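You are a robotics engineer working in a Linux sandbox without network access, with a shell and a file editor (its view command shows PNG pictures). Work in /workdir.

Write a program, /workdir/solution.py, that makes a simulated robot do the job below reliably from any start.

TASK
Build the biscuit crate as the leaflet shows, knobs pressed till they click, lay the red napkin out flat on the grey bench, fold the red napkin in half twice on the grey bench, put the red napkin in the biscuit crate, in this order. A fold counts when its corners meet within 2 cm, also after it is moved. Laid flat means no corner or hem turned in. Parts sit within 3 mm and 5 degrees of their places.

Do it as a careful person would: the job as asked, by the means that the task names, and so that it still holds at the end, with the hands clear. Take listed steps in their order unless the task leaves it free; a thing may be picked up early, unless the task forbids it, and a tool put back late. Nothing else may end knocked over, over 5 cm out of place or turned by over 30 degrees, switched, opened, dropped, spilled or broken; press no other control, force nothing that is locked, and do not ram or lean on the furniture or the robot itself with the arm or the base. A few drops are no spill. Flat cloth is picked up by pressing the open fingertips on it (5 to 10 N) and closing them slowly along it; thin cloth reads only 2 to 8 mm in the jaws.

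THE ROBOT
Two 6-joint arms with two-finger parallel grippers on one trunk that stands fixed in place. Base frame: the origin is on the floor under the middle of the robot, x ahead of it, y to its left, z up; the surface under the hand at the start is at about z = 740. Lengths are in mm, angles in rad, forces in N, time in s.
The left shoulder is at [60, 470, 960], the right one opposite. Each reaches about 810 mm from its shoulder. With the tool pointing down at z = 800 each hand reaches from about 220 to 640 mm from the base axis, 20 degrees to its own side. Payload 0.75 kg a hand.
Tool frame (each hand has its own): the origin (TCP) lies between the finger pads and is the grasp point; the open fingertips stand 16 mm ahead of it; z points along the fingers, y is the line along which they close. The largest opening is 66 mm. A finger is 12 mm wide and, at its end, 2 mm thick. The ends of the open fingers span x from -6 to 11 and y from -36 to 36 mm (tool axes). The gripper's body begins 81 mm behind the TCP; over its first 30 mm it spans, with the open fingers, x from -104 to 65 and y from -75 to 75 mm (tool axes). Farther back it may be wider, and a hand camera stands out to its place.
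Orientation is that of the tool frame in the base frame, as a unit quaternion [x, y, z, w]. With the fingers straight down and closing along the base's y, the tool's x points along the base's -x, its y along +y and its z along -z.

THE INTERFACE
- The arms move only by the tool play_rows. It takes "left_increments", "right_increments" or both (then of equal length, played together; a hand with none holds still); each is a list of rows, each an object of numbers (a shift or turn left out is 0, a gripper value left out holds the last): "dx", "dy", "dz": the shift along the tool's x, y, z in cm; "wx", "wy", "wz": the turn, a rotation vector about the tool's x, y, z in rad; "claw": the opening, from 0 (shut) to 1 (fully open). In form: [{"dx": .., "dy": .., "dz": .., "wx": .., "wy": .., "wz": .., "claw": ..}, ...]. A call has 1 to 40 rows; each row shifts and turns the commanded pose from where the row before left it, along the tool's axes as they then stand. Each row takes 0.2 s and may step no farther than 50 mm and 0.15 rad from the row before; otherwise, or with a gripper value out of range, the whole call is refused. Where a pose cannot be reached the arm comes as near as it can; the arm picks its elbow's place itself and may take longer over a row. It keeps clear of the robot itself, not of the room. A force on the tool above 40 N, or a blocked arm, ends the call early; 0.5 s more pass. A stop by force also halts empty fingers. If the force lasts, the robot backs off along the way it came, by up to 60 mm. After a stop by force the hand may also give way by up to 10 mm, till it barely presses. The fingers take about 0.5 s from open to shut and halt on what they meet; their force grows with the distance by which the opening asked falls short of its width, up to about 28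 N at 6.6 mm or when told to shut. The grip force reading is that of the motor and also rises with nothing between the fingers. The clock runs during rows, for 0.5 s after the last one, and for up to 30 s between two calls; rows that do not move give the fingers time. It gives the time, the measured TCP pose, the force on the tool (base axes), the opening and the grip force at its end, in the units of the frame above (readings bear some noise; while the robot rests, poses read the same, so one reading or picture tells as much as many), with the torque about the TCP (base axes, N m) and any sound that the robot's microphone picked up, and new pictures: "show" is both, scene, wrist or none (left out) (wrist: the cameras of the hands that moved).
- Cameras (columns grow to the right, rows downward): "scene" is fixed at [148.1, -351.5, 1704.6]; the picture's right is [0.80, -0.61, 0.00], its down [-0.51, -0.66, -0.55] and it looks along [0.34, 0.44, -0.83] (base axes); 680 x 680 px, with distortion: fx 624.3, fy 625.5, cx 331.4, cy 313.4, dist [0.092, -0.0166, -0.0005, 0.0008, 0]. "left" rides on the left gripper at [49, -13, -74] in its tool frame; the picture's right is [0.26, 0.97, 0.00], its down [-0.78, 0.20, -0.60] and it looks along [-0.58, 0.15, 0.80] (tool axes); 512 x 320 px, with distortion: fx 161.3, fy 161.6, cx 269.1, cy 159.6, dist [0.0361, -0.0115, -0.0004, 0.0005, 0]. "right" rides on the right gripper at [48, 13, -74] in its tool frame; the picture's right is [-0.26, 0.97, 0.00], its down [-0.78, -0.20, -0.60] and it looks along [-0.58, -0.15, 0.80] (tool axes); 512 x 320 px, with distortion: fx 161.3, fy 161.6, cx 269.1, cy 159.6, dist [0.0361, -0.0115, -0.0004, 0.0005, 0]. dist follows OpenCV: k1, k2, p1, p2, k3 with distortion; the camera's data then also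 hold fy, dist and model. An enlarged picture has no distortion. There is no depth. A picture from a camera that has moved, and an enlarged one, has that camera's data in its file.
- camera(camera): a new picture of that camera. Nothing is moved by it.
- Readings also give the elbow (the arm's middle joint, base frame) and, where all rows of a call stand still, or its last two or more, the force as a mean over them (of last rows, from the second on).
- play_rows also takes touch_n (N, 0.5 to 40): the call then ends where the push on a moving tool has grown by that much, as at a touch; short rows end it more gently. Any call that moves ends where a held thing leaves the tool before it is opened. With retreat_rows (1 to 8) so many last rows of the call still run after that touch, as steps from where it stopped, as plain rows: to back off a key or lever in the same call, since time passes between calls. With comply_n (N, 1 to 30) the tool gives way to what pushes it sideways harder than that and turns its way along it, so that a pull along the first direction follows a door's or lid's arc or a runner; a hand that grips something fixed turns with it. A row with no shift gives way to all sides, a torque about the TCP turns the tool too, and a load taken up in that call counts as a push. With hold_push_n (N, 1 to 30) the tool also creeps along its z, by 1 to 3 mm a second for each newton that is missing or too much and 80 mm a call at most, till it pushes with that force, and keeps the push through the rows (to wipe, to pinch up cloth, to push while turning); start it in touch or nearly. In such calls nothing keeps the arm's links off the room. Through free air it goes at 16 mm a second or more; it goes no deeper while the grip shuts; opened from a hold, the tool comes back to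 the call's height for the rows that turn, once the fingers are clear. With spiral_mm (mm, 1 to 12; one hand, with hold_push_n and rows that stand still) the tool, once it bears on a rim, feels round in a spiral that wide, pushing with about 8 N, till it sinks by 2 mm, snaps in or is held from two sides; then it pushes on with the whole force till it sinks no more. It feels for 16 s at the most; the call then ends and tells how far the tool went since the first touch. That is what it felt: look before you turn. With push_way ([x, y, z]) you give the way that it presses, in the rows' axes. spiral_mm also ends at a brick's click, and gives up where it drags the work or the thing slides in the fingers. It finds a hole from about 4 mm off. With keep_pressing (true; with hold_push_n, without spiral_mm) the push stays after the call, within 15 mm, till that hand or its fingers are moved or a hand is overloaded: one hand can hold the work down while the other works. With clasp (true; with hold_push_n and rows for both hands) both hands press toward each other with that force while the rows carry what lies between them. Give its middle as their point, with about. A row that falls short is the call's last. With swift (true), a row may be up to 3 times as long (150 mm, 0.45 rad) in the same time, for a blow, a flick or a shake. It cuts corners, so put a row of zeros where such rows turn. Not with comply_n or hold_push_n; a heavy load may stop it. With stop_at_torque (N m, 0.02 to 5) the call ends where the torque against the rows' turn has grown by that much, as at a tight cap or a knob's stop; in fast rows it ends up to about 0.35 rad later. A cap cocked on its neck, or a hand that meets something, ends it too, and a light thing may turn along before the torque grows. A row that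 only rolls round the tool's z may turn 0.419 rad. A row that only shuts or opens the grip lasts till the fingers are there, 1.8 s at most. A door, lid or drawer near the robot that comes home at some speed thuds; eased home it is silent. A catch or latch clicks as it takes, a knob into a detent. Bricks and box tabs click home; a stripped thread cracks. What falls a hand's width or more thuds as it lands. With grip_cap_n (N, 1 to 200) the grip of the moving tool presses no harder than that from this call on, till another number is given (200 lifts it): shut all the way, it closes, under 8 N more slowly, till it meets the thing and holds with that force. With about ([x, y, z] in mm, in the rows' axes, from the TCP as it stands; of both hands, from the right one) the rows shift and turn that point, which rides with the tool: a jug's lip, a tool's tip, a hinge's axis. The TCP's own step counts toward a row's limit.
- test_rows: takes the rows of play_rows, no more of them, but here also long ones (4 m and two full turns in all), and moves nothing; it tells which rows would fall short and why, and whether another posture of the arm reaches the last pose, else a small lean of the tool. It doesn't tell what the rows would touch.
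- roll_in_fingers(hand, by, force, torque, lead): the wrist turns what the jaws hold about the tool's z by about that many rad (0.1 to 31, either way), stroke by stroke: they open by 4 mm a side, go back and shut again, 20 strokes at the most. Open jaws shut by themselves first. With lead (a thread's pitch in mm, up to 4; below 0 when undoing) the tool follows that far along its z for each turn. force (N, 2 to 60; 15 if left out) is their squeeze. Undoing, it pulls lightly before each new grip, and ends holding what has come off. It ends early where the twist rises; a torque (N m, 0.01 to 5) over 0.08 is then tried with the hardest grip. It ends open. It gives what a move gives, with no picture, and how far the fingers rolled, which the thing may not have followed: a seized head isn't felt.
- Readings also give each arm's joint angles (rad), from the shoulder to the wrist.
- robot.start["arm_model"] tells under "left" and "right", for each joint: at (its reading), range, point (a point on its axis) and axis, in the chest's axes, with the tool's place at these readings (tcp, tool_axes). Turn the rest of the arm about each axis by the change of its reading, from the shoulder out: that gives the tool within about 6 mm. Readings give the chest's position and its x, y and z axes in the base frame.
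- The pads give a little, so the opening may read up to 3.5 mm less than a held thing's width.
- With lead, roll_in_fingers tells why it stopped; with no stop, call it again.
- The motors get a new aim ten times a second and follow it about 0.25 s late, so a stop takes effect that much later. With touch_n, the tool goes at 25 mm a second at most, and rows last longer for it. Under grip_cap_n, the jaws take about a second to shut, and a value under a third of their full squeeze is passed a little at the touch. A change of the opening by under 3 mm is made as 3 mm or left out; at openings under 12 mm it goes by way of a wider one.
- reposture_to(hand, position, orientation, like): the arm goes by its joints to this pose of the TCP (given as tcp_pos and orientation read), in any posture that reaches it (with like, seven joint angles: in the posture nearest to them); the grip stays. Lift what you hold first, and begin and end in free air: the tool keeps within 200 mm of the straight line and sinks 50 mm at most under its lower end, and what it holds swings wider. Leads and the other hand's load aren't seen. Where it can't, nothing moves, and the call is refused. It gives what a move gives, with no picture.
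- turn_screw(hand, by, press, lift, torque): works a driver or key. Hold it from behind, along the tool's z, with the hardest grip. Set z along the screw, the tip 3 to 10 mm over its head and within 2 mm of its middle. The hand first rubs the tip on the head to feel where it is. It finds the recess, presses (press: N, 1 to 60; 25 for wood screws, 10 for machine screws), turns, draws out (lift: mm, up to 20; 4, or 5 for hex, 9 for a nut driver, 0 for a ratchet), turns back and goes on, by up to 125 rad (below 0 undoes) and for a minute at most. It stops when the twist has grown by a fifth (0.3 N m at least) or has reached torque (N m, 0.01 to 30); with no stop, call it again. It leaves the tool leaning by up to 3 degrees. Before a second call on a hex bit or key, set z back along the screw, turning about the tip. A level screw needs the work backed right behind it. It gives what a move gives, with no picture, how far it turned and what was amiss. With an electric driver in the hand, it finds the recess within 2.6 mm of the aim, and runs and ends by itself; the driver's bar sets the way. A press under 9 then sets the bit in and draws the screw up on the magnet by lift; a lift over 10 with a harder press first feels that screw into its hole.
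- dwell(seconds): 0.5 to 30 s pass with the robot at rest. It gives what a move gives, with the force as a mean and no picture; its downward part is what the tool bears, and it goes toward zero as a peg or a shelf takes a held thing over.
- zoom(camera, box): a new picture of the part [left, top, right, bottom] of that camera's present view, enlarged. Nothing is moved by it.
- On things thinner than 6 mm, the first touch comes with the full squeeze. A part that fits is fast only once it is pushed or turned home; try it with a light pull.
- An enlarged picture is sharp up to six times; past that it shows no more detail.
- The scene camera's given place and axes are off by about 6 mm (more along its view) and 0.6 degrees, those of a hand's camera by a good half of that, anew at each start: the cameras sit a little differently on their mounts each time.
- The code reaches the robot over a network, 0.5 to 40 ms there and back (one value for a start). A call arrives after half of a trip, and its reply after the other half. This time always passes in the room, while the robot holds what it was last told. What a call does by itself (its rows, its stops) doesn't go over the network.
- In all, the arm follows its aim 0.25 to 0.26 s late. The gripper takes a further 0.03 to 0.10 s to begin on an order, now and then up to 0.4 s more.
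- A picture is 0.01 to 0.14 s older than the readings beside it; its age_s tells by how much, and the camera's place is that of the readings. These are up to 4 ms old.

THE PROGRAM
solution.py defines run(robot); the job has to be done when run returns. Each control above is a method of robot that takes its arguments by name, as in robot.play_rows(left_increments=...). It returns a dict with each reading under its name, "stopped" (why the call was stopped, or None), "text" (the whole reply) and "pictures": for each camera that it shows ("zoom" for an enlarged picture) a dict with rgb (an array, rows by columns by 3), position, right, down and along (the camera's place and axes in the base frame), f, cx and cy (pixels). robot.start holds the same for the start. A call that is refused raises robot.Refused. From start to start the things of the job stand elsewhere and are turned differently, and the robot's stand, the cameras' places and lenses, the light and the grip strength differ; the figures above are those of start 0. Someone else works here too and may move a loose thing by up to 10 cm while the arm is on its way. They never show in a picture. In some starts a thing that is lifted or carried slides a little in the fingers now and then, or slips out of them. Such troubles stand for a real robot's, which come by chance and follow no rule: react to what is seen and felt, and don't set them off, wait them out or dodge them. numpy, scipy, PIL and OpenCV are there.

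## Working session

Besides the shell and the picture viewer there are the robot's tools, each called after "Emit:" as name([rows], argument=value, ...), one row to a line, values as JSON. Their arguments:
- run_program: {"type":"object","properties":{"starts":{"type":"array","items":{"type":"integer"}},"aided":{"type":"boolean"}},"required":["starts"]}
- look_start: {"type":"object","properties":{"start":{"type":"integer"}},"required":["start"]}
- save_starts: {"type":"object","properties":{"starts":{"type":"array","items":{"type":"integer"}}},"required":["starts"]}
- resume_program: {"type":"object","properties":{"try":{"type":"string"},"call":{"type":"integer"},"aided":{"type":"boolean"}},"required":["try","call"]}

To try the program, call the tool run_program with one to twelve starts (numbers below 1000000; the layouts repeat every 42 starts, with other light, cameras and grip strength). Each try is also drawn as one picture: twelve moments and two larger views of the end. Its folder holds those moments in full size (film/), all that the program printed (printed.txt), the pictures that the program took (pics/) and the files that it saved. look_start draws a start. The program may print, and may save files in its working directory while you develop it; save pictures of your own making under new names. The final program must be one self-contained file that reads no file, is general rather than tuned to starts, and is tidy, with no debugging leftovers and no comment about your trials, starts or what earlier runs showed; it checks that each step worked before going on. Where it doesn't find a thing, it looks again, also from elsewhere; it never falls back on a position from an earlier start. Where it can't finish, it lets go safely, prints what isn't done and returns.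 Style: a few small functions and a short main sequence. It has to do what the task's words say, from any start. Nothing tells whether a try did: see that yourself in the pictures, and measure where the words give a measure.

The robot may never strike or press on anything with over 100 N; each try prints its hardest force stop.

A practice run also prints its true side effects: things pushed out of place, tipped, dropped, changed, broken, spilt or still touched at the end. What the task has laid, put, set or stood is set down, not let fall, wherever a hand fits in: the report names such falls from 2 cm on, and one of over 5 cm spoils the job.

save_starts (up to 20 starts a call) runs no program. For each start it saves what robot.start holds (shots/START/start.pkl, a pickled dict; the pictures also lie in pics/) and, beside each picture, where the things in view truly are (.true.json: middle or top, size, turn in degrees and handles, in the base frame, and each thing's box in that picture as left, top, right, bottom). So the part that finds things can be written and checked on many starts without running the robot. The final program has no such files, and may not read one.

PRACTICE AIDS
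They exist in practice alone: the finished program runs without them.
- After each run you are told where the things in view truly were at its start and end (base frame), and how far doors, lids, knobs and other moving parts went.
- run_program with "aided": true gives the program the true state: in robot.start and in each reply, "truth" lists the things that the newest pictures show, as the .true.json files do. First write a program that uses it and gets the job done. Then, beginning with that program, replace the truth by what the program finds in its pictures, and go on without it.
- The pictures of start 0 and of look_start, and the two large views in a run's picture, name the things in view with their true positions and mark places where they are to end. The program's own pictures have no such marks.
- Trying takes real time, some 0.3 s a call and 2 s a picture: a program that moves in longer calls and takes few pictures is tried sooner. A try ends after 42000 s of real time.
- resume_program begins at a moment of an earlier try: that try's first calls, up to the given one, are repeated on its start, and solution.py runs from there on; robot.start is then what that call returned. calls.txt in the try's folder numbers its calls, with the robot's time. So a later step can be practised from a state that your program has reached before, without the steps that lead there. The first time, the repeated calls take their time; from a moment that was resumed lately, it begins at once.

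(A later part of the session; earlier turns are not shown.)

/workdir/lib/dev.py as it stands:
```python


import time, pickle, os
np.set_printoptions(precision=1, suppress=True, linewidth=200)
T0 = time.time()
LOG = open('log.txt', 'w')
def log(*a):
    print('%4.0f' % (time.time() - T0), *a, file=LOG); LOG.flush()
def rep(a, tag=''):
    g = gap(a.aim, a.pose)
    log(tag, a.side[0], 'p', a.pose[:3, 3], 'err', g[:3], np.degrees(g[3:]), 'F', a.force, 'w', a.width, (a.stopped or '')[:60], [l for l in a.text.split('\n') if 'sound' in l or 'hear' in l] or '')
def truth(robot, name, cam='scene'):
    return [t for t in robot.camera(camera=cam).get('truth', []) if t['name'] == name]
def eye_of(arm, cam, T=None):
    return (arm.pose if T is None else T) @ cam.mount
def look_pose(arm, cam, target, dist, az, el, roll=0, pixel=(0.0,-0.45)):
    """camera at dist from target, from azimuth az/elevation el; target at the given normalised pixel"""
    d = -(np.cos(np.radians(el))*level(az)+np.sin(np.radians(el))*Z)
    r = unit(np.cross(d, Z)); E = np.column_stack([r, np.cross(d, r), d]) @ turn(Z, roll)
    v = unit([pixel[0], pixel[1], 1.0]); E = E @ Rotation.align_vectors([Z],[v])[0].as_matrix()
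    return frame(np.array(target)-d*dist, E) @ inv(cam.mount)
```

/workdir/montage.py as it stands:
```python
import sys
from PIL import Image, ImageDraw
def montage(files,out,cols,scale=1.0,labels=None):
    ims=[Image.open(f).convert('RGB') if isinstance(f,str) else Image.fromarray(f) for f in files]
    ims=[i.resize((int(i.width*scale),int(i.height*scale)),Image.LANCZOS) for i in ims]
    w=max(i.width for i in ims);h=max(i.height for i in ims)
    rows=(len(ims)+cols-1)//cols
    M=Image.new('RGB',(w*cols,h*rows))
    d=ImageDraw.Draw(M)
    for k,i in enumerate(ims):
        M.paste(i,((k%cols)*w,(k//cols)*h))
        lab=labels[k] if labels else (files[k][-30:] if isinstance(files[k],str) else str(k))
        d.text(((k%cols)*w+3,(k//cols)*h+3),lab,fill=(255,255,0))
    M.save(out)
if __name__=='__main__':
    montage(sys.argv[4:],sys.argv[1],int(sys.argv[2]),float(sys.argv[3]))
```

View /workdir/tmp/m1.png

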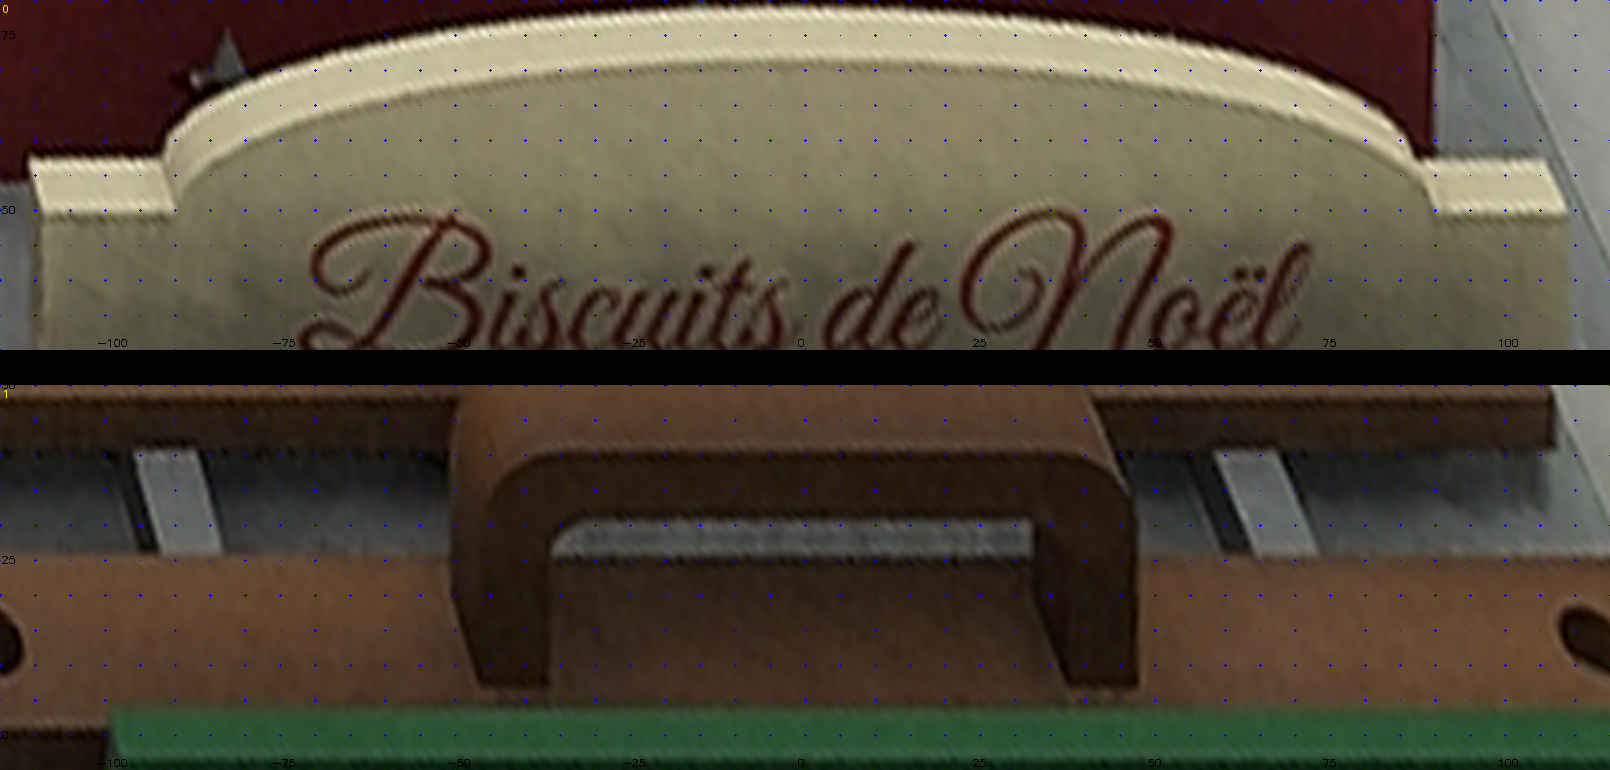

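View /workdir/tmp/m2.png

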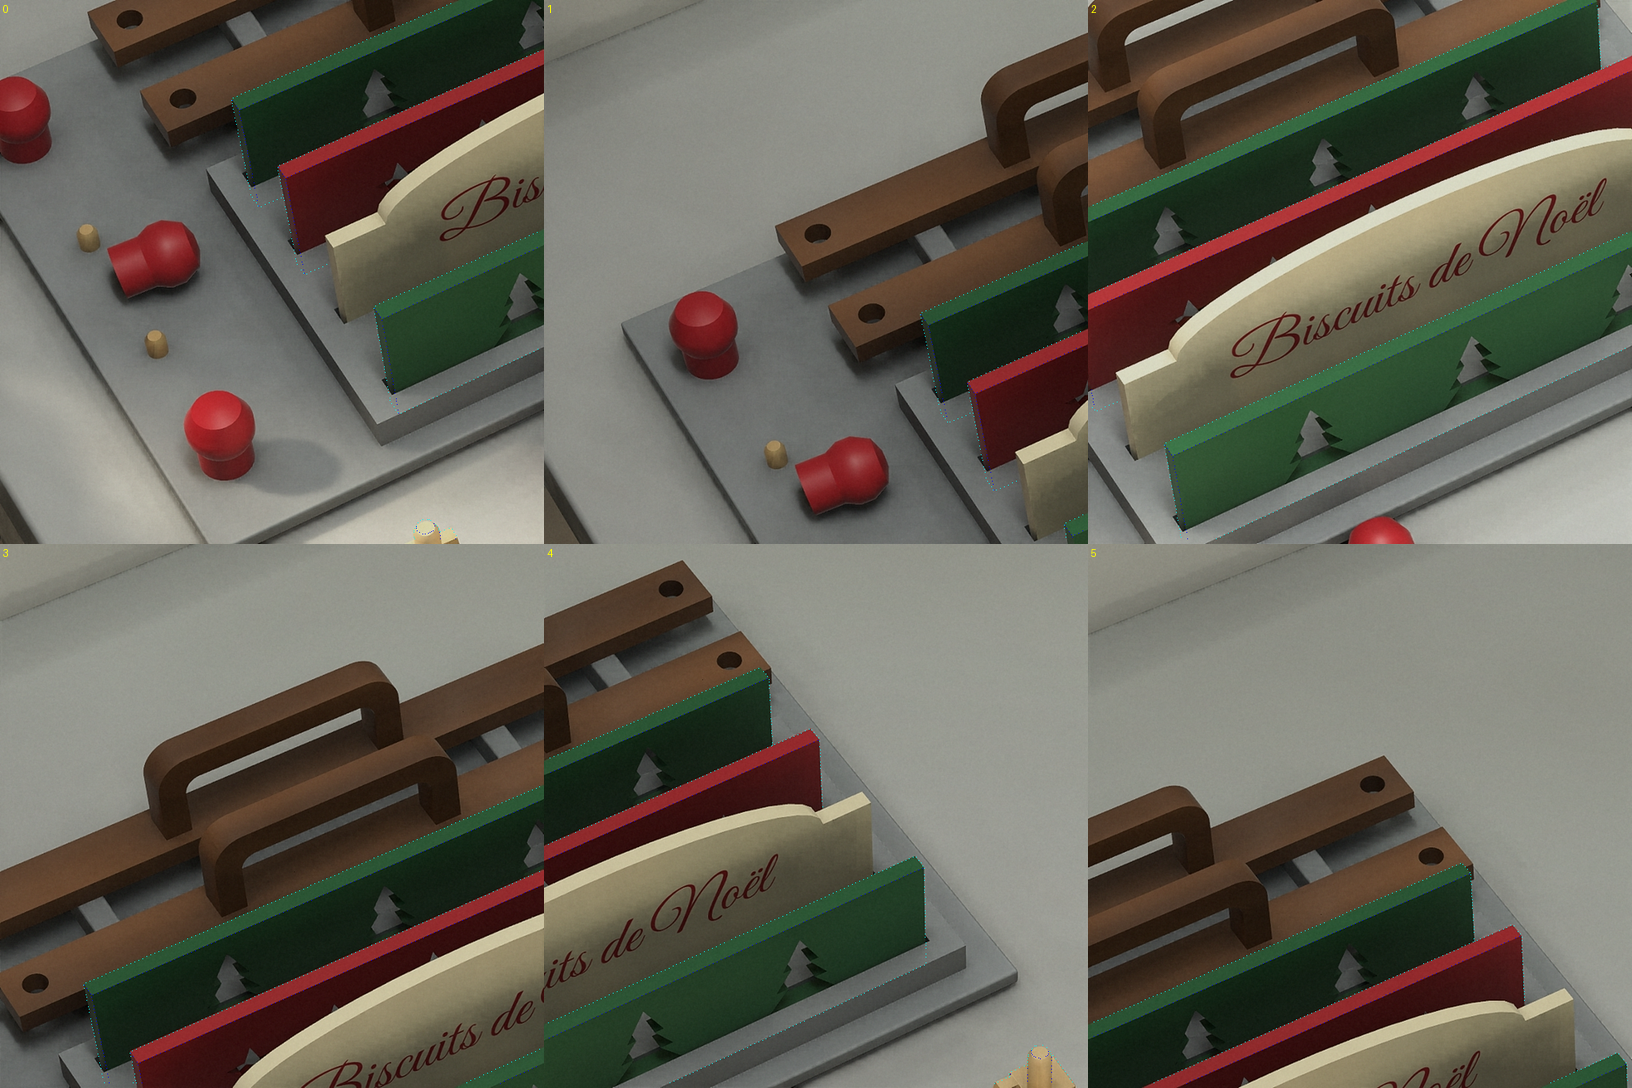

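```bash
cd /workdir; ls; ls lib exp runs; cat mk.sh load.py; cat lib/a_geom.py lib/b_arm.py
```

```text
exp
exp0.py
lib
load.py
mk.sh
montage.py
pics
runs
shots
solution.py
start0
t1.py
tmp
exp:
e1.py
e2.py
e3.py
e4.py

lib:
a_geom.py
b_arm.py
base0.py
c_eye.py
d_shape.py
dev.py
e_fit.py

runs:
004_start7
005_start0
006_start0
007_start7
008_start3
008_start8
009_start3
010_start29
#!/bin/bash
# usage: mk.sh exp-file
cd /workdir; cat lib/[a-z]_*.py lib/dev.py "$@" > solution.py; python3 -c "import ast;ast.parse(open('solution.py').read())"
import glob
for _f in sorted(glob.glob('/workdir/lib/[a-z]_*.py')):
    exec(compile(open(_f).read(), _f, 'exec'))
import pickle, json, time
from PIL import Image
from montage import montage
np.set_printoptions(precision=2, suppress=True, linewidth=200)
def pic_of(d,white=(1,1,1)):
    E=d['eye']
    return Picture(dict(rgb=d['rgb'],f=d['f'],cx=d['centre'][0],cy=d['centre'][1],right=E[:3,0],down=E[:3,1],along=E[:3,2],position=E[:3,3]),d.get('white',white))
def overlay(pic,eye,things,up=1,others=()):
    im=cv2.resize(pic.rgb,None,fx=up,fy=up,interpolation=cv2.INTER_CUBIC).copy()
    for t in things:
        pts,px,n,free=visible_edges(t,list(things)+list(others),pic,eye,False)
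        for p,f in zip(px,free):
            x,y=(p*up).astype(int); im[y:y+1+(up>1),x:x+1+(up>1)]=(0,255,255) if f else (0,0,255)
    return im
def rectify(pic,eye,T,origin,u,v,ur,vr,k=12,grid=2):
    us=np.arange(ur[0],ur[1],1/k); vs=np.arange(vr[1],vr[0],-1/k)
    P=np.array(origin,float)+us[None,:,None]*np.array(u)+vs[:,None,None]*np.array(v)
    px=(pic.project(apply(T,P),eye)-0.5).astype(np.float32)
    im=cv2.remap(pic.rgb,px,None,cv2.INTER_CUBIC).copy()
    for a in range(int(np.ceil(ur[0])),int(ur[1])+1):
        if a%grid: continue
        x=int((a-ur[0])*k)
        for b in range(int(np.ceil(vr[0])),int(vr[1])+1):
            if b%grid: continue
            y=int((vr[1]-b)*k); cv2.circle(im,(x,y),1 if (a%10==0 or b%10==0) else 0,(0,0,255),-1)
        if a%(5*grid)==0 or grid<=2 and a%4==0: cv2.putText(im,str(a),(x-8,im.shape[0]-4),0,0.35,(0,0,0),1)
    for b in range(int(np.ceil(vr[0])),int(vr[1])+1):
        if b%(5*grid)==0 or grid<=2 and b%4==0: cv2.putText(im,str(b),(1,int((vr[1]-b)*k)+3),0,0.35,(0,0,0),1)
    return im
import cv2
import numpy as np
from scipy import ndimage
from scipy.spatial import ConvexHull
from scipy.spatial.transform import Rotation

BENCH = 740.0          # height of the bench top
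TIP = 16.0             # the fingertips stand this far ahead of the TCP
OPENING = 66.0
X, Y, Z = np.eye(3)


class Failed(Exception):
    """A step did not work."""


# ---------------------------------------------------------------- geometry

def unit(v):
    v = np.asarray(v, float)
    return v / (np.linalg.norm(v, axis=-1, keepdims=True) + 1e-12)


def turn(axis, degrees):
    return Rotation.from_rotvec(unit(axis) * np.radians(degrees)).as_matrix()


def frame(p=(0, 0, 0), R=None):
    T = np.eye(4)
    T[:3, 3] = p
    if R is not None:
        T[:3, :3] = R
    return T


def inv(T):
    return frame(-T[:3, :3].T @ T[:3, 3], T[:3, :3].T)


def apply(T, points):
    return np.asarray(points, float) @ T[:3, :3].T + T[:3, 3]


def shifted(T, by):
    return frame(T[:3, 3] + by, T[:3, :3])


def nudged(T, step):
    """T shifted by step[:3] and turned about its own origin by step[3:], both in base axes."""
    return frame(T[:3, 3] + step[:3], Rotation.from_rotvec(step[3:]).as_matrix() @ T[:3, :3])


def gap(A, B):
    """The step with which nudged() takes A to B."""
    return np.r_[B[:3, 3] - A[:3, 3], Rotation.from_matrix(B[:3, :3] @ A[:3, :3].T).as_rotvec()]


def heading(v):
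    return float(np.degrees(np.arctan2(v[1], v[0])))


def wrap(degrees, period=360.0):
    return (degrees + period / 2) % period - period / 2


def level(degrees):
    return turn(Z, degrees)[:, 0]


def pointing_down(yaw=0.0, lean=0.0, toward=0.0):
    """Tool axes with the fingers down, turned by yaw, then leaning so that they point toward a heading."""
    return turn(np.cross(level(toward), Z), lean) @ turn(Z, yaw) @ np.diag([-1.0, 1.0, -1.0])


# ---------------------------------------------------------------- arms

UPPER, FOREARM, HAND, ELBOW_OFFSET = 305.85, 300.0, 199.8, 0.196
FLANGE = np.array([[0.0, 0, 1], [0, 1, 0], [-1, 0, 0]])
LIMITS = np.array([[-2.9, 2.9], [-1.7, 1.19], [0.42, 2.95], [-2.95, 2.95], [-1.7, 2.1], [-2.98, 2.98]])


class Arm:
    """One arm: its kinematics, its last readings and the pose that it was last told (aim)."""

    def __init__(self, robot, side):
        self.robot, self.side = robot, side
        self.signs = np.array([-1, 1, 1, -1, 1, -1]) if side == "left" else np.ones(6)
        self.shoulder = np.add(robot.start["chest position"], robot.start["arm_model"][side]["point"][1])
        self.read(robot.start)
        self.aim, self.aim_known = self.pose, False

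    def read(self, reply):
        get = lambda name: np.array(reply[f"{self.side}_{name}"], float)
        self.pose = frame(get("tcp_pos"), Rotation.from_quat(get("orientation")).as_matrix())
        self.joints = np.delete(get("joint angles"), 2) * self.signs
        self.width, self.force = float(get("width")), get("wrist_force")
        self.stopped, self.text = reply["stopped"], reply["text"]

    def links(self, q):
        """Elbow, wrist, tool pose and joint axes at these joint angles."""
        waist = Rotation.from_euler("z", q[0]).as_matrix()
        fore = waist @ Rotation.from_euler("YX", [q[1] + q[2] - np.pi / 2, q[3]]).as_matrix()
        R = fore @ Rotation.from_euler("YX", q[4:]).as_matrix() @ FLANGE
        elbow = self.shoulder + UPPER * waist @ [np.sin(q[1] + ELBOW_OFFSET), 0, np.cos(q[1] + ELBOW_OFFSET)]
        wrist = elbow + FOREARM * fore[:, 0]
        axes = np.array([Z, waist[:, 1], waist[:, 1], fore[:, 0], fore[:, 1], R[:, 2]])
        return elbow, wrist, frame(wrist + HAND * R[:, 2], R), axes

    def forward(self, q):
        return self.links(q)[2]

    def inverse(self, T, near=None):
        """Joint angles for a tool pose, the wrist as near as can be to `near`; None beyond the arm's length."""
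        near = np.array([0, 0, 0, 0, 1.0, 0]) if near is None else near
        w = T[:3, 3] - HAND * T[:3, 2] - self.shoulder
        span = np.linalg.norm(w)
        bend = (span ** 2 - UPPER ** 2 - FOREARM ** 2) / (2 * UPPER * FOREARM)
        if abs(bend) > 1:
            return None
        bend = np.arccos(bend)
        q = [np.arctan2(w[1], w[0]),
             np.arccos(w[2] / span) - np.arctan2(FOREARM * np.sin(bend), UPPER + FOREARM * np.cos(bend)) - ELBOW_OFFSET,
             bend + ELBOW_OFFSET]
        rest = Rotation.from_euler("ZY", [q[0], q[1] + q[2] - np.pi / 2]).as_matrix().T @ T[:3, :3] @ FLANGE.T
        a, b, c = (np.arctan2(rest[1, 0], -rest[2, 0]), np.arccos(np.clip(rest[0, 0], -1, 1)),
                   np.arctan2(rest[0, 1], rest[0, 2]))
        wrists = [near[3:] + wrap(np.array(v) - near[3:], 2 * np.pi) for v in ((a, b, c), (a + np.pi, -b, c + np.pi))]
        return np.r_[q, min(wrists, key=lambda v: np.abs(v - near[3:]) @ [1, 1, 0.3])]

    def posture(self, T, near=None):
        """As inverse(), but None also where a joint would leave its range."""
        q = self.inverse(T, near)
        return q if q is not None and np.all(q > LIMITS[:, 0]) and np.all(q < LIMITS[:, 1]) else None

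    def line(self, *stops, step=40.0, start=None):
        """Poses along straight lines from the aim through the stops."""
        path = [self.aim if start is None else start]
        for T in stops:
            A, d = path[-1], gap(path[-1], T)
            n = int(np.ceil(max(np.linalg.norm(d[:3]) / step, np.linalg.norm(d[3:]) / min(0.13, step / 120), 0.5)))
            path += [nudged(A, d * (i + 1) / n) for i in range(n)]
        return path[1:]

    def can_follow(self, path, q=None):
        q = self.joints if q is None else q
        for T in path:
            after = self.posture(T, q)
            if after is None or np.abs(after - q).max() > 0.9:
                return False
            q = after
        return True

    def rows(self, path, widths=None):
        rows = []
        for i, (A, B) in enumerate(zip([self.aim] + path, path)):
            D = inv(A) @ B
            values = np.r_[D[:3, 3] / 10, Rotation.from_matrix(D[:3, :3]).as_rotvec()]
            rows.append(dict(zip(("dx", "dy", "dz", "wx", "wy", "wz"), map(float, values))))
            if widths is not None:
                rows[-1]["claw"] = float(np.broadcast_to(widths, len(path))[i] / OPENING)
        return rows

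    def play(self, path, widths=None, **options):
        """Plays the poses as rows. True if they ran to their end."""
        if not self.can_follow(path):
            raise Failed(f"the {self.side} arm cannot reach {path[-1][:3, 3].round()}")
        for i in range(0, len(path), 40):
            part = path[i:i + 40]
            part_widths = None if widths is None else np.broadcast_to(widths, len(path))[i:i + 40]
            reply = self.robot.play_rows(**{self.side + "_increments": self.rows(part, part_widths)}, **options)
            self.took(reply, part)
            if self.stopped:
                return False
        if "hold_push_n" in options or "comply_n" in options:
            self.aim, self.aim_known = self.pose, False
        return True

    def took(self, reply, path):
        """Notes a reply. After a stop the aim lies on the path, as far along as the tool got."""
        self.read(reply)
        if self.stopped:
            fine = self.line(*path, step=1.0)
            self.aim = min([self.aim] + fine, key=lambda T: np.linalg.norm(T[:3, 3] - self.pose[:3, 3]))
            self.aim_known = False
        else:
            self.aim = path[-1]

    def move(self, *stops, step=40.0, rest=0, width=None, **options):
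        path = self.line(*stops, step=step)
        return self.play(path + [path[-1]] * rest, width, **options)

    def reposture(self, T, q=None):
        """Goes to T by the joints, in free air. This also makes the aim exactly known."""
        q = self.posture(T) if q is None else q
        if q is None:
            raise Failed(f"the {self.side} arm cannot reach {T[:3, 3].round()}")
        self.read(self.robot.reposture_to(
            hand=self.side, position=T[:3, 3].tolist(), orientation=Rotation.from_matrix(T[:3, :3]).as_quat().tolist(),
            like=np.insert(q * self.signs, 2, 0).tolist()))
        self.aim, self.aim_known = T, True

    def grip(self, width, rows=3, **options):
        self.play([self.aim] * rows, width, **options)
```

```bash
cd /workdir; cat lib/c_eye.py lib/d_shape.py lib/e_fit.py lib/dev.py
```

```text
# ---------------------------------------------------------------- cameras

def ramp(values, low, high):
    return np.clip((values - low) / (high - low), 0, 1)


class Picture:
    """A picture and the pose of its camera (eye: x to the right, y down, z along the view)."""

    def __init__(self, data, white=(1.0, 1.0, 1.0)):
        self.rgb = np.asarray(data["rgb"])
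        self.f, self.centre = float(data["f"]), np.array([data["cx"], data["cy"]], float)
        axes = np.column_stack([data["right"], data["down"], data["along"]])
        self.eye = frame(data["position"], Rotation.from_matrix(axes).as_matrix())
        self.size = np.array(self.rgb.shape[1::-1])
        self.smooth = cv2.GaussianBlur(self.rgb.astype(np.float32), (0, 0), 0.8)
        logs = np.log(self.smooth / np.float32(white) + 4)
        self.redness, self.warmth = logs[..., 0] - logs[..., 1], logs[..., 0] - logs[..., 2]
        self.known = {}

    def likeness(self, colour):
        """For each pixel, from 0 to 1, how much it looks like a part of this colour."""
        if colour not in self.known:
            red, warm, light = self.redness, self.warmth, self.smooth.max(2)
            self.known[colour] = {
                "red": lambda: ramp(red, 0.35, 0.6) * ramp(warm - red, 0.35, 0.2),
                "green": lambda: ramp(-red, 0.12, 0.3),
                "wood": lambda: ramp(warm, 0.12, 0.28) * ramp(red, 0.45, 0.33) * ramp(red, -0.05, 0.0),
                "cream": lambda: ramp(warm, 0.04, 0.12) * ramp(warm, 0.5, 0.32) * ramp(red, 0.17, 0.09) * ramp(red, -0.1, -0.04),
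                "brown": lambda: ramp(red, 0.17, 0.28) * ramp(red, 0.75, 0.6) * ramp(warm - red, 0.03, 0.1),
                "robot": lambda: ramp(light, 70, 45) * ramp(np.abs(warm) + np.abs(red), 0.3, 0.15),
            }[colour]().astype(np.float32)
        return self.known[colour]

    def project(self, points, eye):
        local = apply(inv(eye), points)
        return self.centre + self.f * local[..., :2] / np.maximum(local[..., 2:], 1.0)

    def rays(self, pixels, eye):
        flat = (np.asarray(pixels, float) - self.centre) / self.f
        return unit(np.concatenate([flat, np.ones_like(flat[..., :1])], -1)) @ eye[:3, :3].T

    def on_level(self, pixels, eye, height):
        """Where the rays through the pixels meet a level plane."""
        rays = self.rays(pixels, eye)
        return eye[:3, 3] + rays * ((height - eye[2, 3]) / np.minimum(rays[..., 2:], -1e-3))

    def bench_colour(self):
        """The colour cast, taken from the grey bench."""
        grid = np.mgrid[:self.size[0]:4, :self.size[1]:4].reshape(2, -1).T
        spots, at = self.on_level(grid, self.eye, BENCH), (grid[:, 1], grid[:, 0])
        grey = (np.abs(self.redness[at]) < 0.15) & (np.abs(self.warmth[at] - 0.05) < 0.25) & (self.smooth[at].min(1) > 75)
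        on_bench = grey & np.all(np.abs(spots[:, :2] - [620, 50]) < [330, 520], axis=1)
        colours = self.smooth[at][on_bench if on_bench.sum() > 100 else grey]
        return np.median(colours / colours[:, 1:2], axis=0)


class Camera:
    """One of the three cameras; it takes enlarged pictures, which have no distortion."""

    def __init__(self, robot, name):
        data = robot.start["pictures"][name]
        self.robot, self.name, self.dist = robot, name, data.get("dist", [0, 0])
        self.first = Picture(data)
        self.white = self.first.bench_colour()

    def shoot(self, box=None):
        box = (0, 0, *self.first.size) if box is None else box
        return Picture(self.robot.zoom(camera=self.name, box=[int(v) for v in box])["pictures"]["zoom"], self.white)

    def box_round(self, points, eye, margin=0.15):
        """The box in the camera's view, of the view's own shape, that holds the points."""
        local, size = apply(inv(eye), points), self.first.size
        flat = local[:, :2] / np.maximum(local[:, 2:], 1.0)
        r2 = np.minimum((flat ** 2).sum(1, keepdims=True), 4)
        pixels = self.first.centre + self.first.f * flat * (1 + self.dist[0] * r2 + self.dist[1] * r2 ** 2)
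        pixels = np.clip(pixels, 0, size)
        half = np.clip((np.ptp(pixels, axis=0) / size).max() * (1 + 2 * margin), 1 / 6.5, 1) * size / 2
        middle = np.clip((pixels.min(0) + pixels.max(0)) / 2, half, size - half)
        return np.r_[middle - half, middle + half].round()


# ---------------------------------------------------------------- shapes

def block(xs, ys, zs):
    return np.array([[x, y, z] for x in xs for y in ys for z in zs], float)


def lathe(profile, at=(0, 0), sides=32):
    a = np.arange(sides) * 2 * np.pi / sides
    return np.array([[at[0] + r * np.cos(t), at[1] + r * np.sin(t), z] for r, z in profile for t in a])


def slab(outline, ys):
    return np.array([[x, y, z] for x, z in outline for y in ys], float)


class Shape:
    """A rigid thing of one colour, made of convex solids, with sample points on its edges."""

    def __init__(self, colour, solids, holes=(), spacing=1.5):
        self.colour, self.corners = colour, np.vstack(solids)
        hulls = [ConvexHull(s) for s in solids]
        self.solids = [h.equations[np.unique(h.equations.round(4), axis=0, return_index=True)[1]] for h in hulls]
        self.balls = [(s.mean(0), np.linalg.norm(s - s.mean(0), axis=1).max()) for s in solids]
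        samples = np.vstack([self.edge_samples(h, spacing) for h in hulls])
        points, faces = samples[:, :3], samples[:, 6:].reshape(-1, 2, 3)
        bare = ~self.contains(points + 0.2 * faces[:, 0]) & ~self.contains(points + 0.2 * faces[:, 1])
        samples = np.vstack([samples[bare]] + [self.rim_samples(*hole) for hole in holes])
        self.points, self.along, self.faces = samples[:, :3], samples[:, 3:6], samples[:, 6:].reshape(-1, 2, 3)
        self.rim = np.arange(len(samples)) >= bare.sum()
        self.sharp = (self.faces[:, 0] * self.faces[:, 1]).sum(1) < 0.75

    @staticmethod
    def edge_samples(hull, spacing):
        rows = []
        for i, (corners, neighbours) in enumerate(zip(hull.simplices, hull.neighbors)):
            for k, j in enumerate(neighbours):
                n, m = hull.equations[i, :3], hull.equations[j, :3]
                if j > i and n @ m < 0.9999:
                    a, b = hull.points[np.delete(corners, k)]
                    count = max(1, int(np.linalg.norm(b - a) / spacing))
                    rows += [np.r_[a + (b - a) * (s + 0.5) / count, unit(b - a), n, m] for s in range(count)]
        return np.array(rows)

    @staticmethod
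    def rim_samples(centre, radius):
        return np.array([np.r_[centre + radius * level(a), level(a + 90), Z, Z] for a in range(0, 360, 15)])

    def contains(self, points):
        return np.any([(points @ p[:, :3].T + p[:, 3]).max(1) < 0.02 for p in self.solids], axis=0)

    def crossed(self, starts, ways, shrink=0.12):
        """Which of the segments from starts to starts + ways pass through the shape."""
        hit = np.zeros(len(starts), bool)
        lengths = (ways ** 2).sum(1)
        for planes, (centre, radius) in zip(self.solids, self.balls):
            nearest = np.clip(((centre - starts) * ways).sum(1) / lengths, 0, 1)
            i = np.flatnonzero(~hit & (((starts + nearest[:, None] * ways - centre) ** 2).sum(1) < radius ** 2))
            rate = ways[i] @ planes[:, :3].T + 1e-9
            t = -(starts[i] @ planes[:, :3].T + planes[:, 3] + shrink) / rate
            hit[i] = np.where(rate < 0, t, 0).max(1, initial=0) < np.where(rate > 0, t, 1).min(1, initial=1)
        return hit


# ---------------------------------------------------------------- fitting shapes to pictures

class Guess:
    """The pose of a thing or a camera, and how unsure it is (mm along, degrees about the base's axes)."""

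    def __init__(self, T, shift=0.0, tilt=0.0, shape=None, yaw=None, height=None):
        self.T, self.prior, self.shape = T, T, shape
        spread = np.r_[shift, shift, shift if height is None else height,
                       np.radians([tilt, tilt, tilt if yaw is None else yaw])]
        self.stiffness = 1 / (spread + [1e-3, 1e-3, 1e-3, 1e-6, 1e-6, 1e-6]) ** 2
        self.seen = self.matched = 0
        self.doubt = np.diag(1 / self.stiffness)


def blocked(things, starts, ways, shrink=0.12):
    hit = np.zeros(len(starts), bool)
    for thing in things:
        hit |= thing.shape.crossed(apply(inv(thing.T), starts), ways @ thing.T[:3, :3], shrink)
    return hit


def visible_edges(thing, things, picture, eye, outline_only):
    """Edge points of the thing that the camera should see, their normals in the picture, and which are outline."""
    shape, T = thing.shape, thing.T
    sight = apply(inv(T), eye[:3, 3]) - shape.points
    front = np.einsum("nkj,nj->nk", shape.faces, unit(sight))
    outline = front[:, 0] * front[:, 1] < 0
    crease = (front.min(1) > 0.12) & (shape.sharp | shape.rim)
    points = apply(T, shape.points)
    pixels = picture.project(points, eye)
    inside = np.all((pixels > 4) & (pixels < picture.size - 5), axis=1) & (apply(inv(eye), points)[:, 2] > 20)
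    i = np.flatnonzero(inside & (outline if outline_only else outline | crease))
    i = i[~blocked(things, points[i], eye[:3, 3] - points[i])]
    along = picture.project(apply(T, shape.points[i] + 0.1 * shape.along[i]), eye) - pixels[i]
    outward = unit(shape.faces[i].sum(1)) @ T[:3, :3].T
    normals = unit(along[:, ::-1] * [1, -1])
    normals *= np.sign(((picture.project(points[i] + 0.1 * outward, eye) - pixels[i]) * normals).sum(1) + 1e-9)[:, None]
    cells = np.column_stack([pixels[i] // 5, np.round(normals * 1.5)]).astype(int)
    keep = np.unique(cells, axis=0, return_index=True)[1]
    i, normals, outward = i[keep], normals[keep], outward[keep]
    beside = points[i] + 0.6 * outward
    alike = [t for t in things if t.shape.colour == shape.colour]
    free = outline[i] & ~blocked(alike, beside, 400 * unit(beside - eye[:3, 3]), 0)
    keep = free if outline_only else np.ones(len(i), bool)
    return shape.points[i][keep], pixels[i][keep], normals[keep], free[keep]


def profiles(image, pixels, normals, reach):
    """The image along each normal, from -reach to reach pixels."""
    at = (pixels[:, None] + normals[:, None] * np.arange(-reach, reach + 1)[:, None] - 0.5).astype(np.float32)
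    across = (normals[:, None, ::-1] * [1.2, -1.2]).astype(np.float32)
    return np.mean([cv2.remap(image, at + k * across, None, cv2.INTER_LINEAR, borderMode=cv2.BORDER_REPLICATE)
                    for k in (-1, 0, 1)], axis=0)


def find_edges(picture, colour, pixels, normals, free, reach, coarse):
    """How far along each normal the edge lies in the picture, and how clear it is (0 to 1)."""
    pad = 6
    own = ndimage.uniform_filter1d(profiles(picture.likeness(colour), pixels, normals, reach + pad), 4, axis=1, origin=-1)
    dark = profiles(picture.likeness("robot"), pixels, normals, reach + pad)
    span = np.arange(pad, pad + 2 * reach + 1)
    before, after = own[:, span - 3], own[:, span + 2]
    clear = 1 - dark[:, span + 3]
    if coarse:
        score = np.maximum(before - after, 0) * clear
    else:
        line = profiles(picture.smooth, pixels, normals, reach + pad)
        slope = np.linalg.norm(line[:, span + 1] - line[:, span - 1], axis=2)
        broad = np.linalg.norm(line[:, span + 4] - line[:, span - 4], axis=2)
        slope *= (slope > 0.3 * broad)
        strength = slope / (slope + 6 + 0.04 * line[:, span].mean(2))
        peak = slope >= ndimage.maximum_filter1d(slope, 3, axis=1)
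        score = strength * peak * clear * np.maximum(before, 0.05) * np.where(free[:, None], 1 - 0.7 * after, 0.8)
    offsets = span - pad - reach
    best = np.argmax(score * np.exp(-0.6 * (offsets / reach) ** 2), axis=1)
    rows, found = np.arange(len(best)), offsets[best].astype(float)
    if not coarse:
        a, b, c = (np.linalg.norm(line[rows, span[best] + k + 1] - line[rows, span[best] + k - 1], axis=1) for k in (-1, 0, 1))
        found += np.clip(0.5 * (a - c) / np.minimum(a - 2 * b + c, -1e-6), -1, 1)
    return found, np.clip(score[rows, best] * 2 - 0.3, 0, 1)


def fit(views, things, others=(), reaches=(8, 5, 3, 1.5, 0.8, 0.6)):
    """Moves the things and the cameras until the things' edges lie on those in the pictures.

    views: (picture, Guess of its camera); others: things that only hide; reaches: how far (mm) each round looks."""
    unknowns = list(things) + list({id(eye): eye for _, eye in views}.values())
    slot = {id(g): slice(6 * k, 6 * k + 6) for k, g in enumerate(unknowns)}
    for reach in reaches:
        coarse, matches = reach > 2.0, []
        for thing in things:
            thing.seen = thing.matched = 0
            for picture, eye in views:
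                points, pixels, normals, free = visible_edges(thing, list(things) + list(others), picture, eye.T, coarse)
                if len(points) < 4:
                    continue
                scale = picture.f / np.median(apply(inv(eye.T) @ thing.T, points)[:, 2])
                span = int(np.clip(reach * scale, 5 if coarse else 2, 70))
                found, clear = find_edges(picture, thing.shape.colour, pixels, normals, free, span, coarse)
                matches.append((thing, picture, eye, points, normals, (pixels * normals).sum(1) + found, clear, span, scale))
        for shrink in (1.0, 0.6, 0.4, 0.3):
            H = np.diag(np.concatenate([g.stiffness for g in unknowns]))
            pull = np.concatenate([g.stiffness * gap(g.T, g.prior) for g in unknowns])
            for thing, picture, eye, points, normals, target, clear, span, scale in matches:
                world = apply(thing.T, points)
                local = apply(inv(eye.T), world)
                miss = target - (picture.project(world, eye.T) * normals).sum(1)
                slope = np.column_stack([normals, -(normals * local[:, :2]).sum(1) / local[:, 2]])
                slope = (slope * picture.f / local[:, 2:]) @ eye.T[:3, :3].T
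                J = np.zeros((len(world), len(H)))
                J[:, slot[id(thing)]] = np.hstack([slope, np.cross(world - thing.T[:3, 3], slope)])
                J[:, slot[id(eye)]] = -np.hstack([slope, np.cross(world - eye.T[:3, 3], slope)])
                width = max(span * shrink, 0.8)
                noise = (0.5 * width + 2 if coarse else 0.6) + 0.15 * scale
                weight = clear / (1 + (miss / width) ** 2) ** 2 / noise ** 2 / 8
                H += J.T @ (J * weight[:, None])
                pull += J.T @ (weight * miss)
                if shrink == 0.3:
                    thing.seen += len(miss)
                    thing.matched += int(((np.abs(miss) < max(1.0, 0.4 * scale)) & (clear > 0.2)).sum())
            step = np.linalg.solve(H, pull)
            for g in unknowns:
                g.T = nudged(g.T, step[slot[id(g)]])
    doubt = np.linalg.inv(H)
    for g in unknowns:
        g.doubt = doubt[slot[id(g)], slot[id(g)]]
    return matches


import time, pickle, os
np.set_printoptions(precision=1, suppress=True, linewidth=200)
T0 = time.time()
LOG = open('log.txt', 'w')
def log(*a):
    print('%4.0f' % (time.time() - T0), *a, file=LOG); LOG.flush()
def rep(a, tag=''):
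    g = gap(a.aim, a.pose)
    log(tag, a.side[0], 'p', a.pose[:3, 3], 'err', g[:3], np.degrees(g[3:]), 'F', a.force, 'w', a.width, (a.stopped or '')[:60], [l for l in a.text.split('\n') if 'sound' in l or 'hear' in l] or '')
def truth(robot, name, cam='scene'):
    return [t for t in robot.camera(camera=cam).get('truth', []) if t['name'] == name]
def eye_of(arm, cam, T=None):
    return (arm.pose if T is None else T) @ cam.mount
def look_pose(arm, cam, target, dist, az, el, roll=0, pixel=(0.0,-0.45)):
    """camera at dist from target, from azimuth az/elevation el; target at the given normalised pixel"""
    d = -(np.cos(np.radians(el))*level(az)+np.sin(np.radians(el))*Z)
    r = unit(np.cross(d, Z)); E = np.column_stack([r, np.cross(d, r), d]) @ turn(Z, roll)
    v = unit([pixel[0], pixel[1], 1.0]); E = E @ Rotation.align_vectors([Z],[v])[0].as_matrix()
    return frame(np.array(target)-d*dist, E) @ inv(cam.mount)
```

```bash
cd /workdir; cat t1.py; cat exp/e4.py
```

```text
exec(open('/workdir/load.py').read())
D=pickle.load(open('runs/010_start29/data.pkl','rb'))
def base(top=58.6,inner=110,rib=104,g0=111.6,g1=118.4,peg=115,pr=3.9,pt=2.8,ph=77.6,ch=1.5,chh=4,plate=8,bev=0.5,out=126):
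    S=[np.vstack([block([-out+bev,out-bev],[-out+bev,out-bev],[0,plate]),block([-out,out],[-out,out],[bev,plate-bev])])]
    def rib_(a,b): return slab([(a,plate),(b,plate),(a,top-chh),(b,top-chh),(a+ch,top),(b-ch,top)],[rib,inner])
    r=[rib_(rib,g0),rib_(g1,out)]
    post=[block([inner,out],[inner,out],[plate,top]), lathe([(pr,top),(pr,ph-3),(pt,ph)],(peg,peg))]+r+[p[:,[1,0,2]] for p in r]
    for k in range(4): S+=[p@turn(Z,90*k).T for p in post]
    return Shape('wood',S)
sh=base()
P=[pic_of(d) for d in D['data'][:1]]; w=P[0].bench_colour(); P=[pic_of(d,w) for d in D['data'][:13]]
eye=Guess(P[0].eye,6,0.6); crate=Guess(D['B'],0.5,0,sh,yaw=0.5,height=0)
panel=[block([-109,109],[-3,3],[-25,25])]
pan=[Guess(frame([475,y,773]),0.1,0.05,Shape(c,panel)) for c,y in (('green',405),('red',370),('green',300))]
cream=Guess(frame([475,335,773]),0,0,Shape('cream',[block([-109,109],[-3,3],[-25,25]),slab([(-95,25),(95,25),(-50,42),(50,42),(0,47)],[-3,3])]))
if __name__=='__main__':
  fit([(P[1],eye)],[crate],reaches=(25,12,6,3,1.5))
  fit([(p,eye) for p in P[2:6]+P[7:]],[crate]+pan,[cream],reaches=(3,1.5,1,0.6,0.6)); print(gap(P[0].eye,eye.T),crate.matched,crate.seen,[(p.matched,p.seen) for p in pan],gap(D['B'],crate.T))
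  E=eye.T; I=np.eye(4)
  ims=[rectify(P[6],E,frame([475,332,748]),(0,0,0),X,Z,(-115,115),(30,80),7,5),rectify(P[6],E,frame([475,443,760]),(0,-5,0),X,Z,(-115,115),(-5,50),7,5)]
  montage(ims,'tmp/m1.png',1,1)
  montage([overlay(p,E,[crate]+pan,1,[cream]) for p in P[7:13]],'tmp/m2.png',3,0.8)
def run(robot):
    L,R=Arm(robot,'left'),Arm(robot,'right')
    S,CL,CR=[Camera(robot,n) for n in ('scene','left','right')]
    CL.mount=inv(L.pose)@CL.first.eye; CR.mount=inv(R.pose)@CR.first.eye
    np.set_printoptions(precision=3); log(CL.mount,CR.mount); np.set_printoptions(precision=1)
    R.reposture(frame([250,-450,1000],pointing_down())); L.reposture(frame([250,560,1000],pointing_down()))
    b=truth(robot,'crate base')[0]; B=frame([*b['centre'][:2],740],turn(Z,b['yaw']+90))
    b=truth(robot,'crate parts board')[0]; P=frame([*b['centre'][:2],740],turn(Z,b['yaw']+90))
    data=[]
    def shot(cam,pts,arm=None,tag=''):
        eye=cam.first.eye if arm is None else eye_of(arm,cam)
        p=cam.shoot(None if pts is None else cam.box_round(pts,eye))
        data.append(dict(tag=tag,cam=cam.name,rgb=p.rgb,f=p.f,centre=p.centre,eye=p.eye,pose=None if arm is None else arm.pose,joints=None if arm is None else arm.joints))
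    cube=np.array([[x,y,z] for x in (-1,1) for y in (-1,1) for z in (-1,1)],float)
    shot(S,None)
    shot(S,apply(B,cube*[126,126,40]+[0,0,40]),tag='crate')
    for x in (-115,115):
        for y in (-115,115): shot(S,apply(B,cube*30+[x,y,40]),tag='post')
    shot(S,apply(P,cube*[160,112,40]+[0,0,40]),tag='board')
    for x in (-120,-10,100):
        for y in (-55,55): shot(S,apply(P,cube*20+[x,y,40]),tag='boardtile')
    for arm,cam,F,views in ((R,CR,B,[(300,-110,50),(260,-130,60),(260,-90,40),(330,-140,45)]),(L,CL,B,[(300,110,55),(260,140,60)]),(L,CL,P,[(260,180,60),(220,150,75),(260,-150,50),(230,-100,50)])):
        for dist,az,el in views:
            c=F[:3,3]+[0,0,30]
            best=None
            for roll in (180,0):
                T=look_pose(arm,cam,c,dist,az,el,roll)
                if arm.posture(T) is not None: best=T;break
            log(arm.side,dist,az,el,roll,None if best is None else np.degrees(arm.posture(best)))
            if best is None: continue
            arm.reposture(best); arm.grip(66,2); rep(arm)
            shot(cam,None,arm,'full'); shot(cam,apply(F,cube*[126,126,40]+[0,0,40]),arm,'obj')
            for x in (-100,100):
                for y in (-80,80): shot(cam,apply(F,cube*30+[x,y,40]),arm,'tile')
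        arm.reposture(frame([250,-450 if arm is R else 560,1000],pointing_down()))
    pickle.dump(dict(data=data,B=B,P=P),open('data.pkl','wb'))
```

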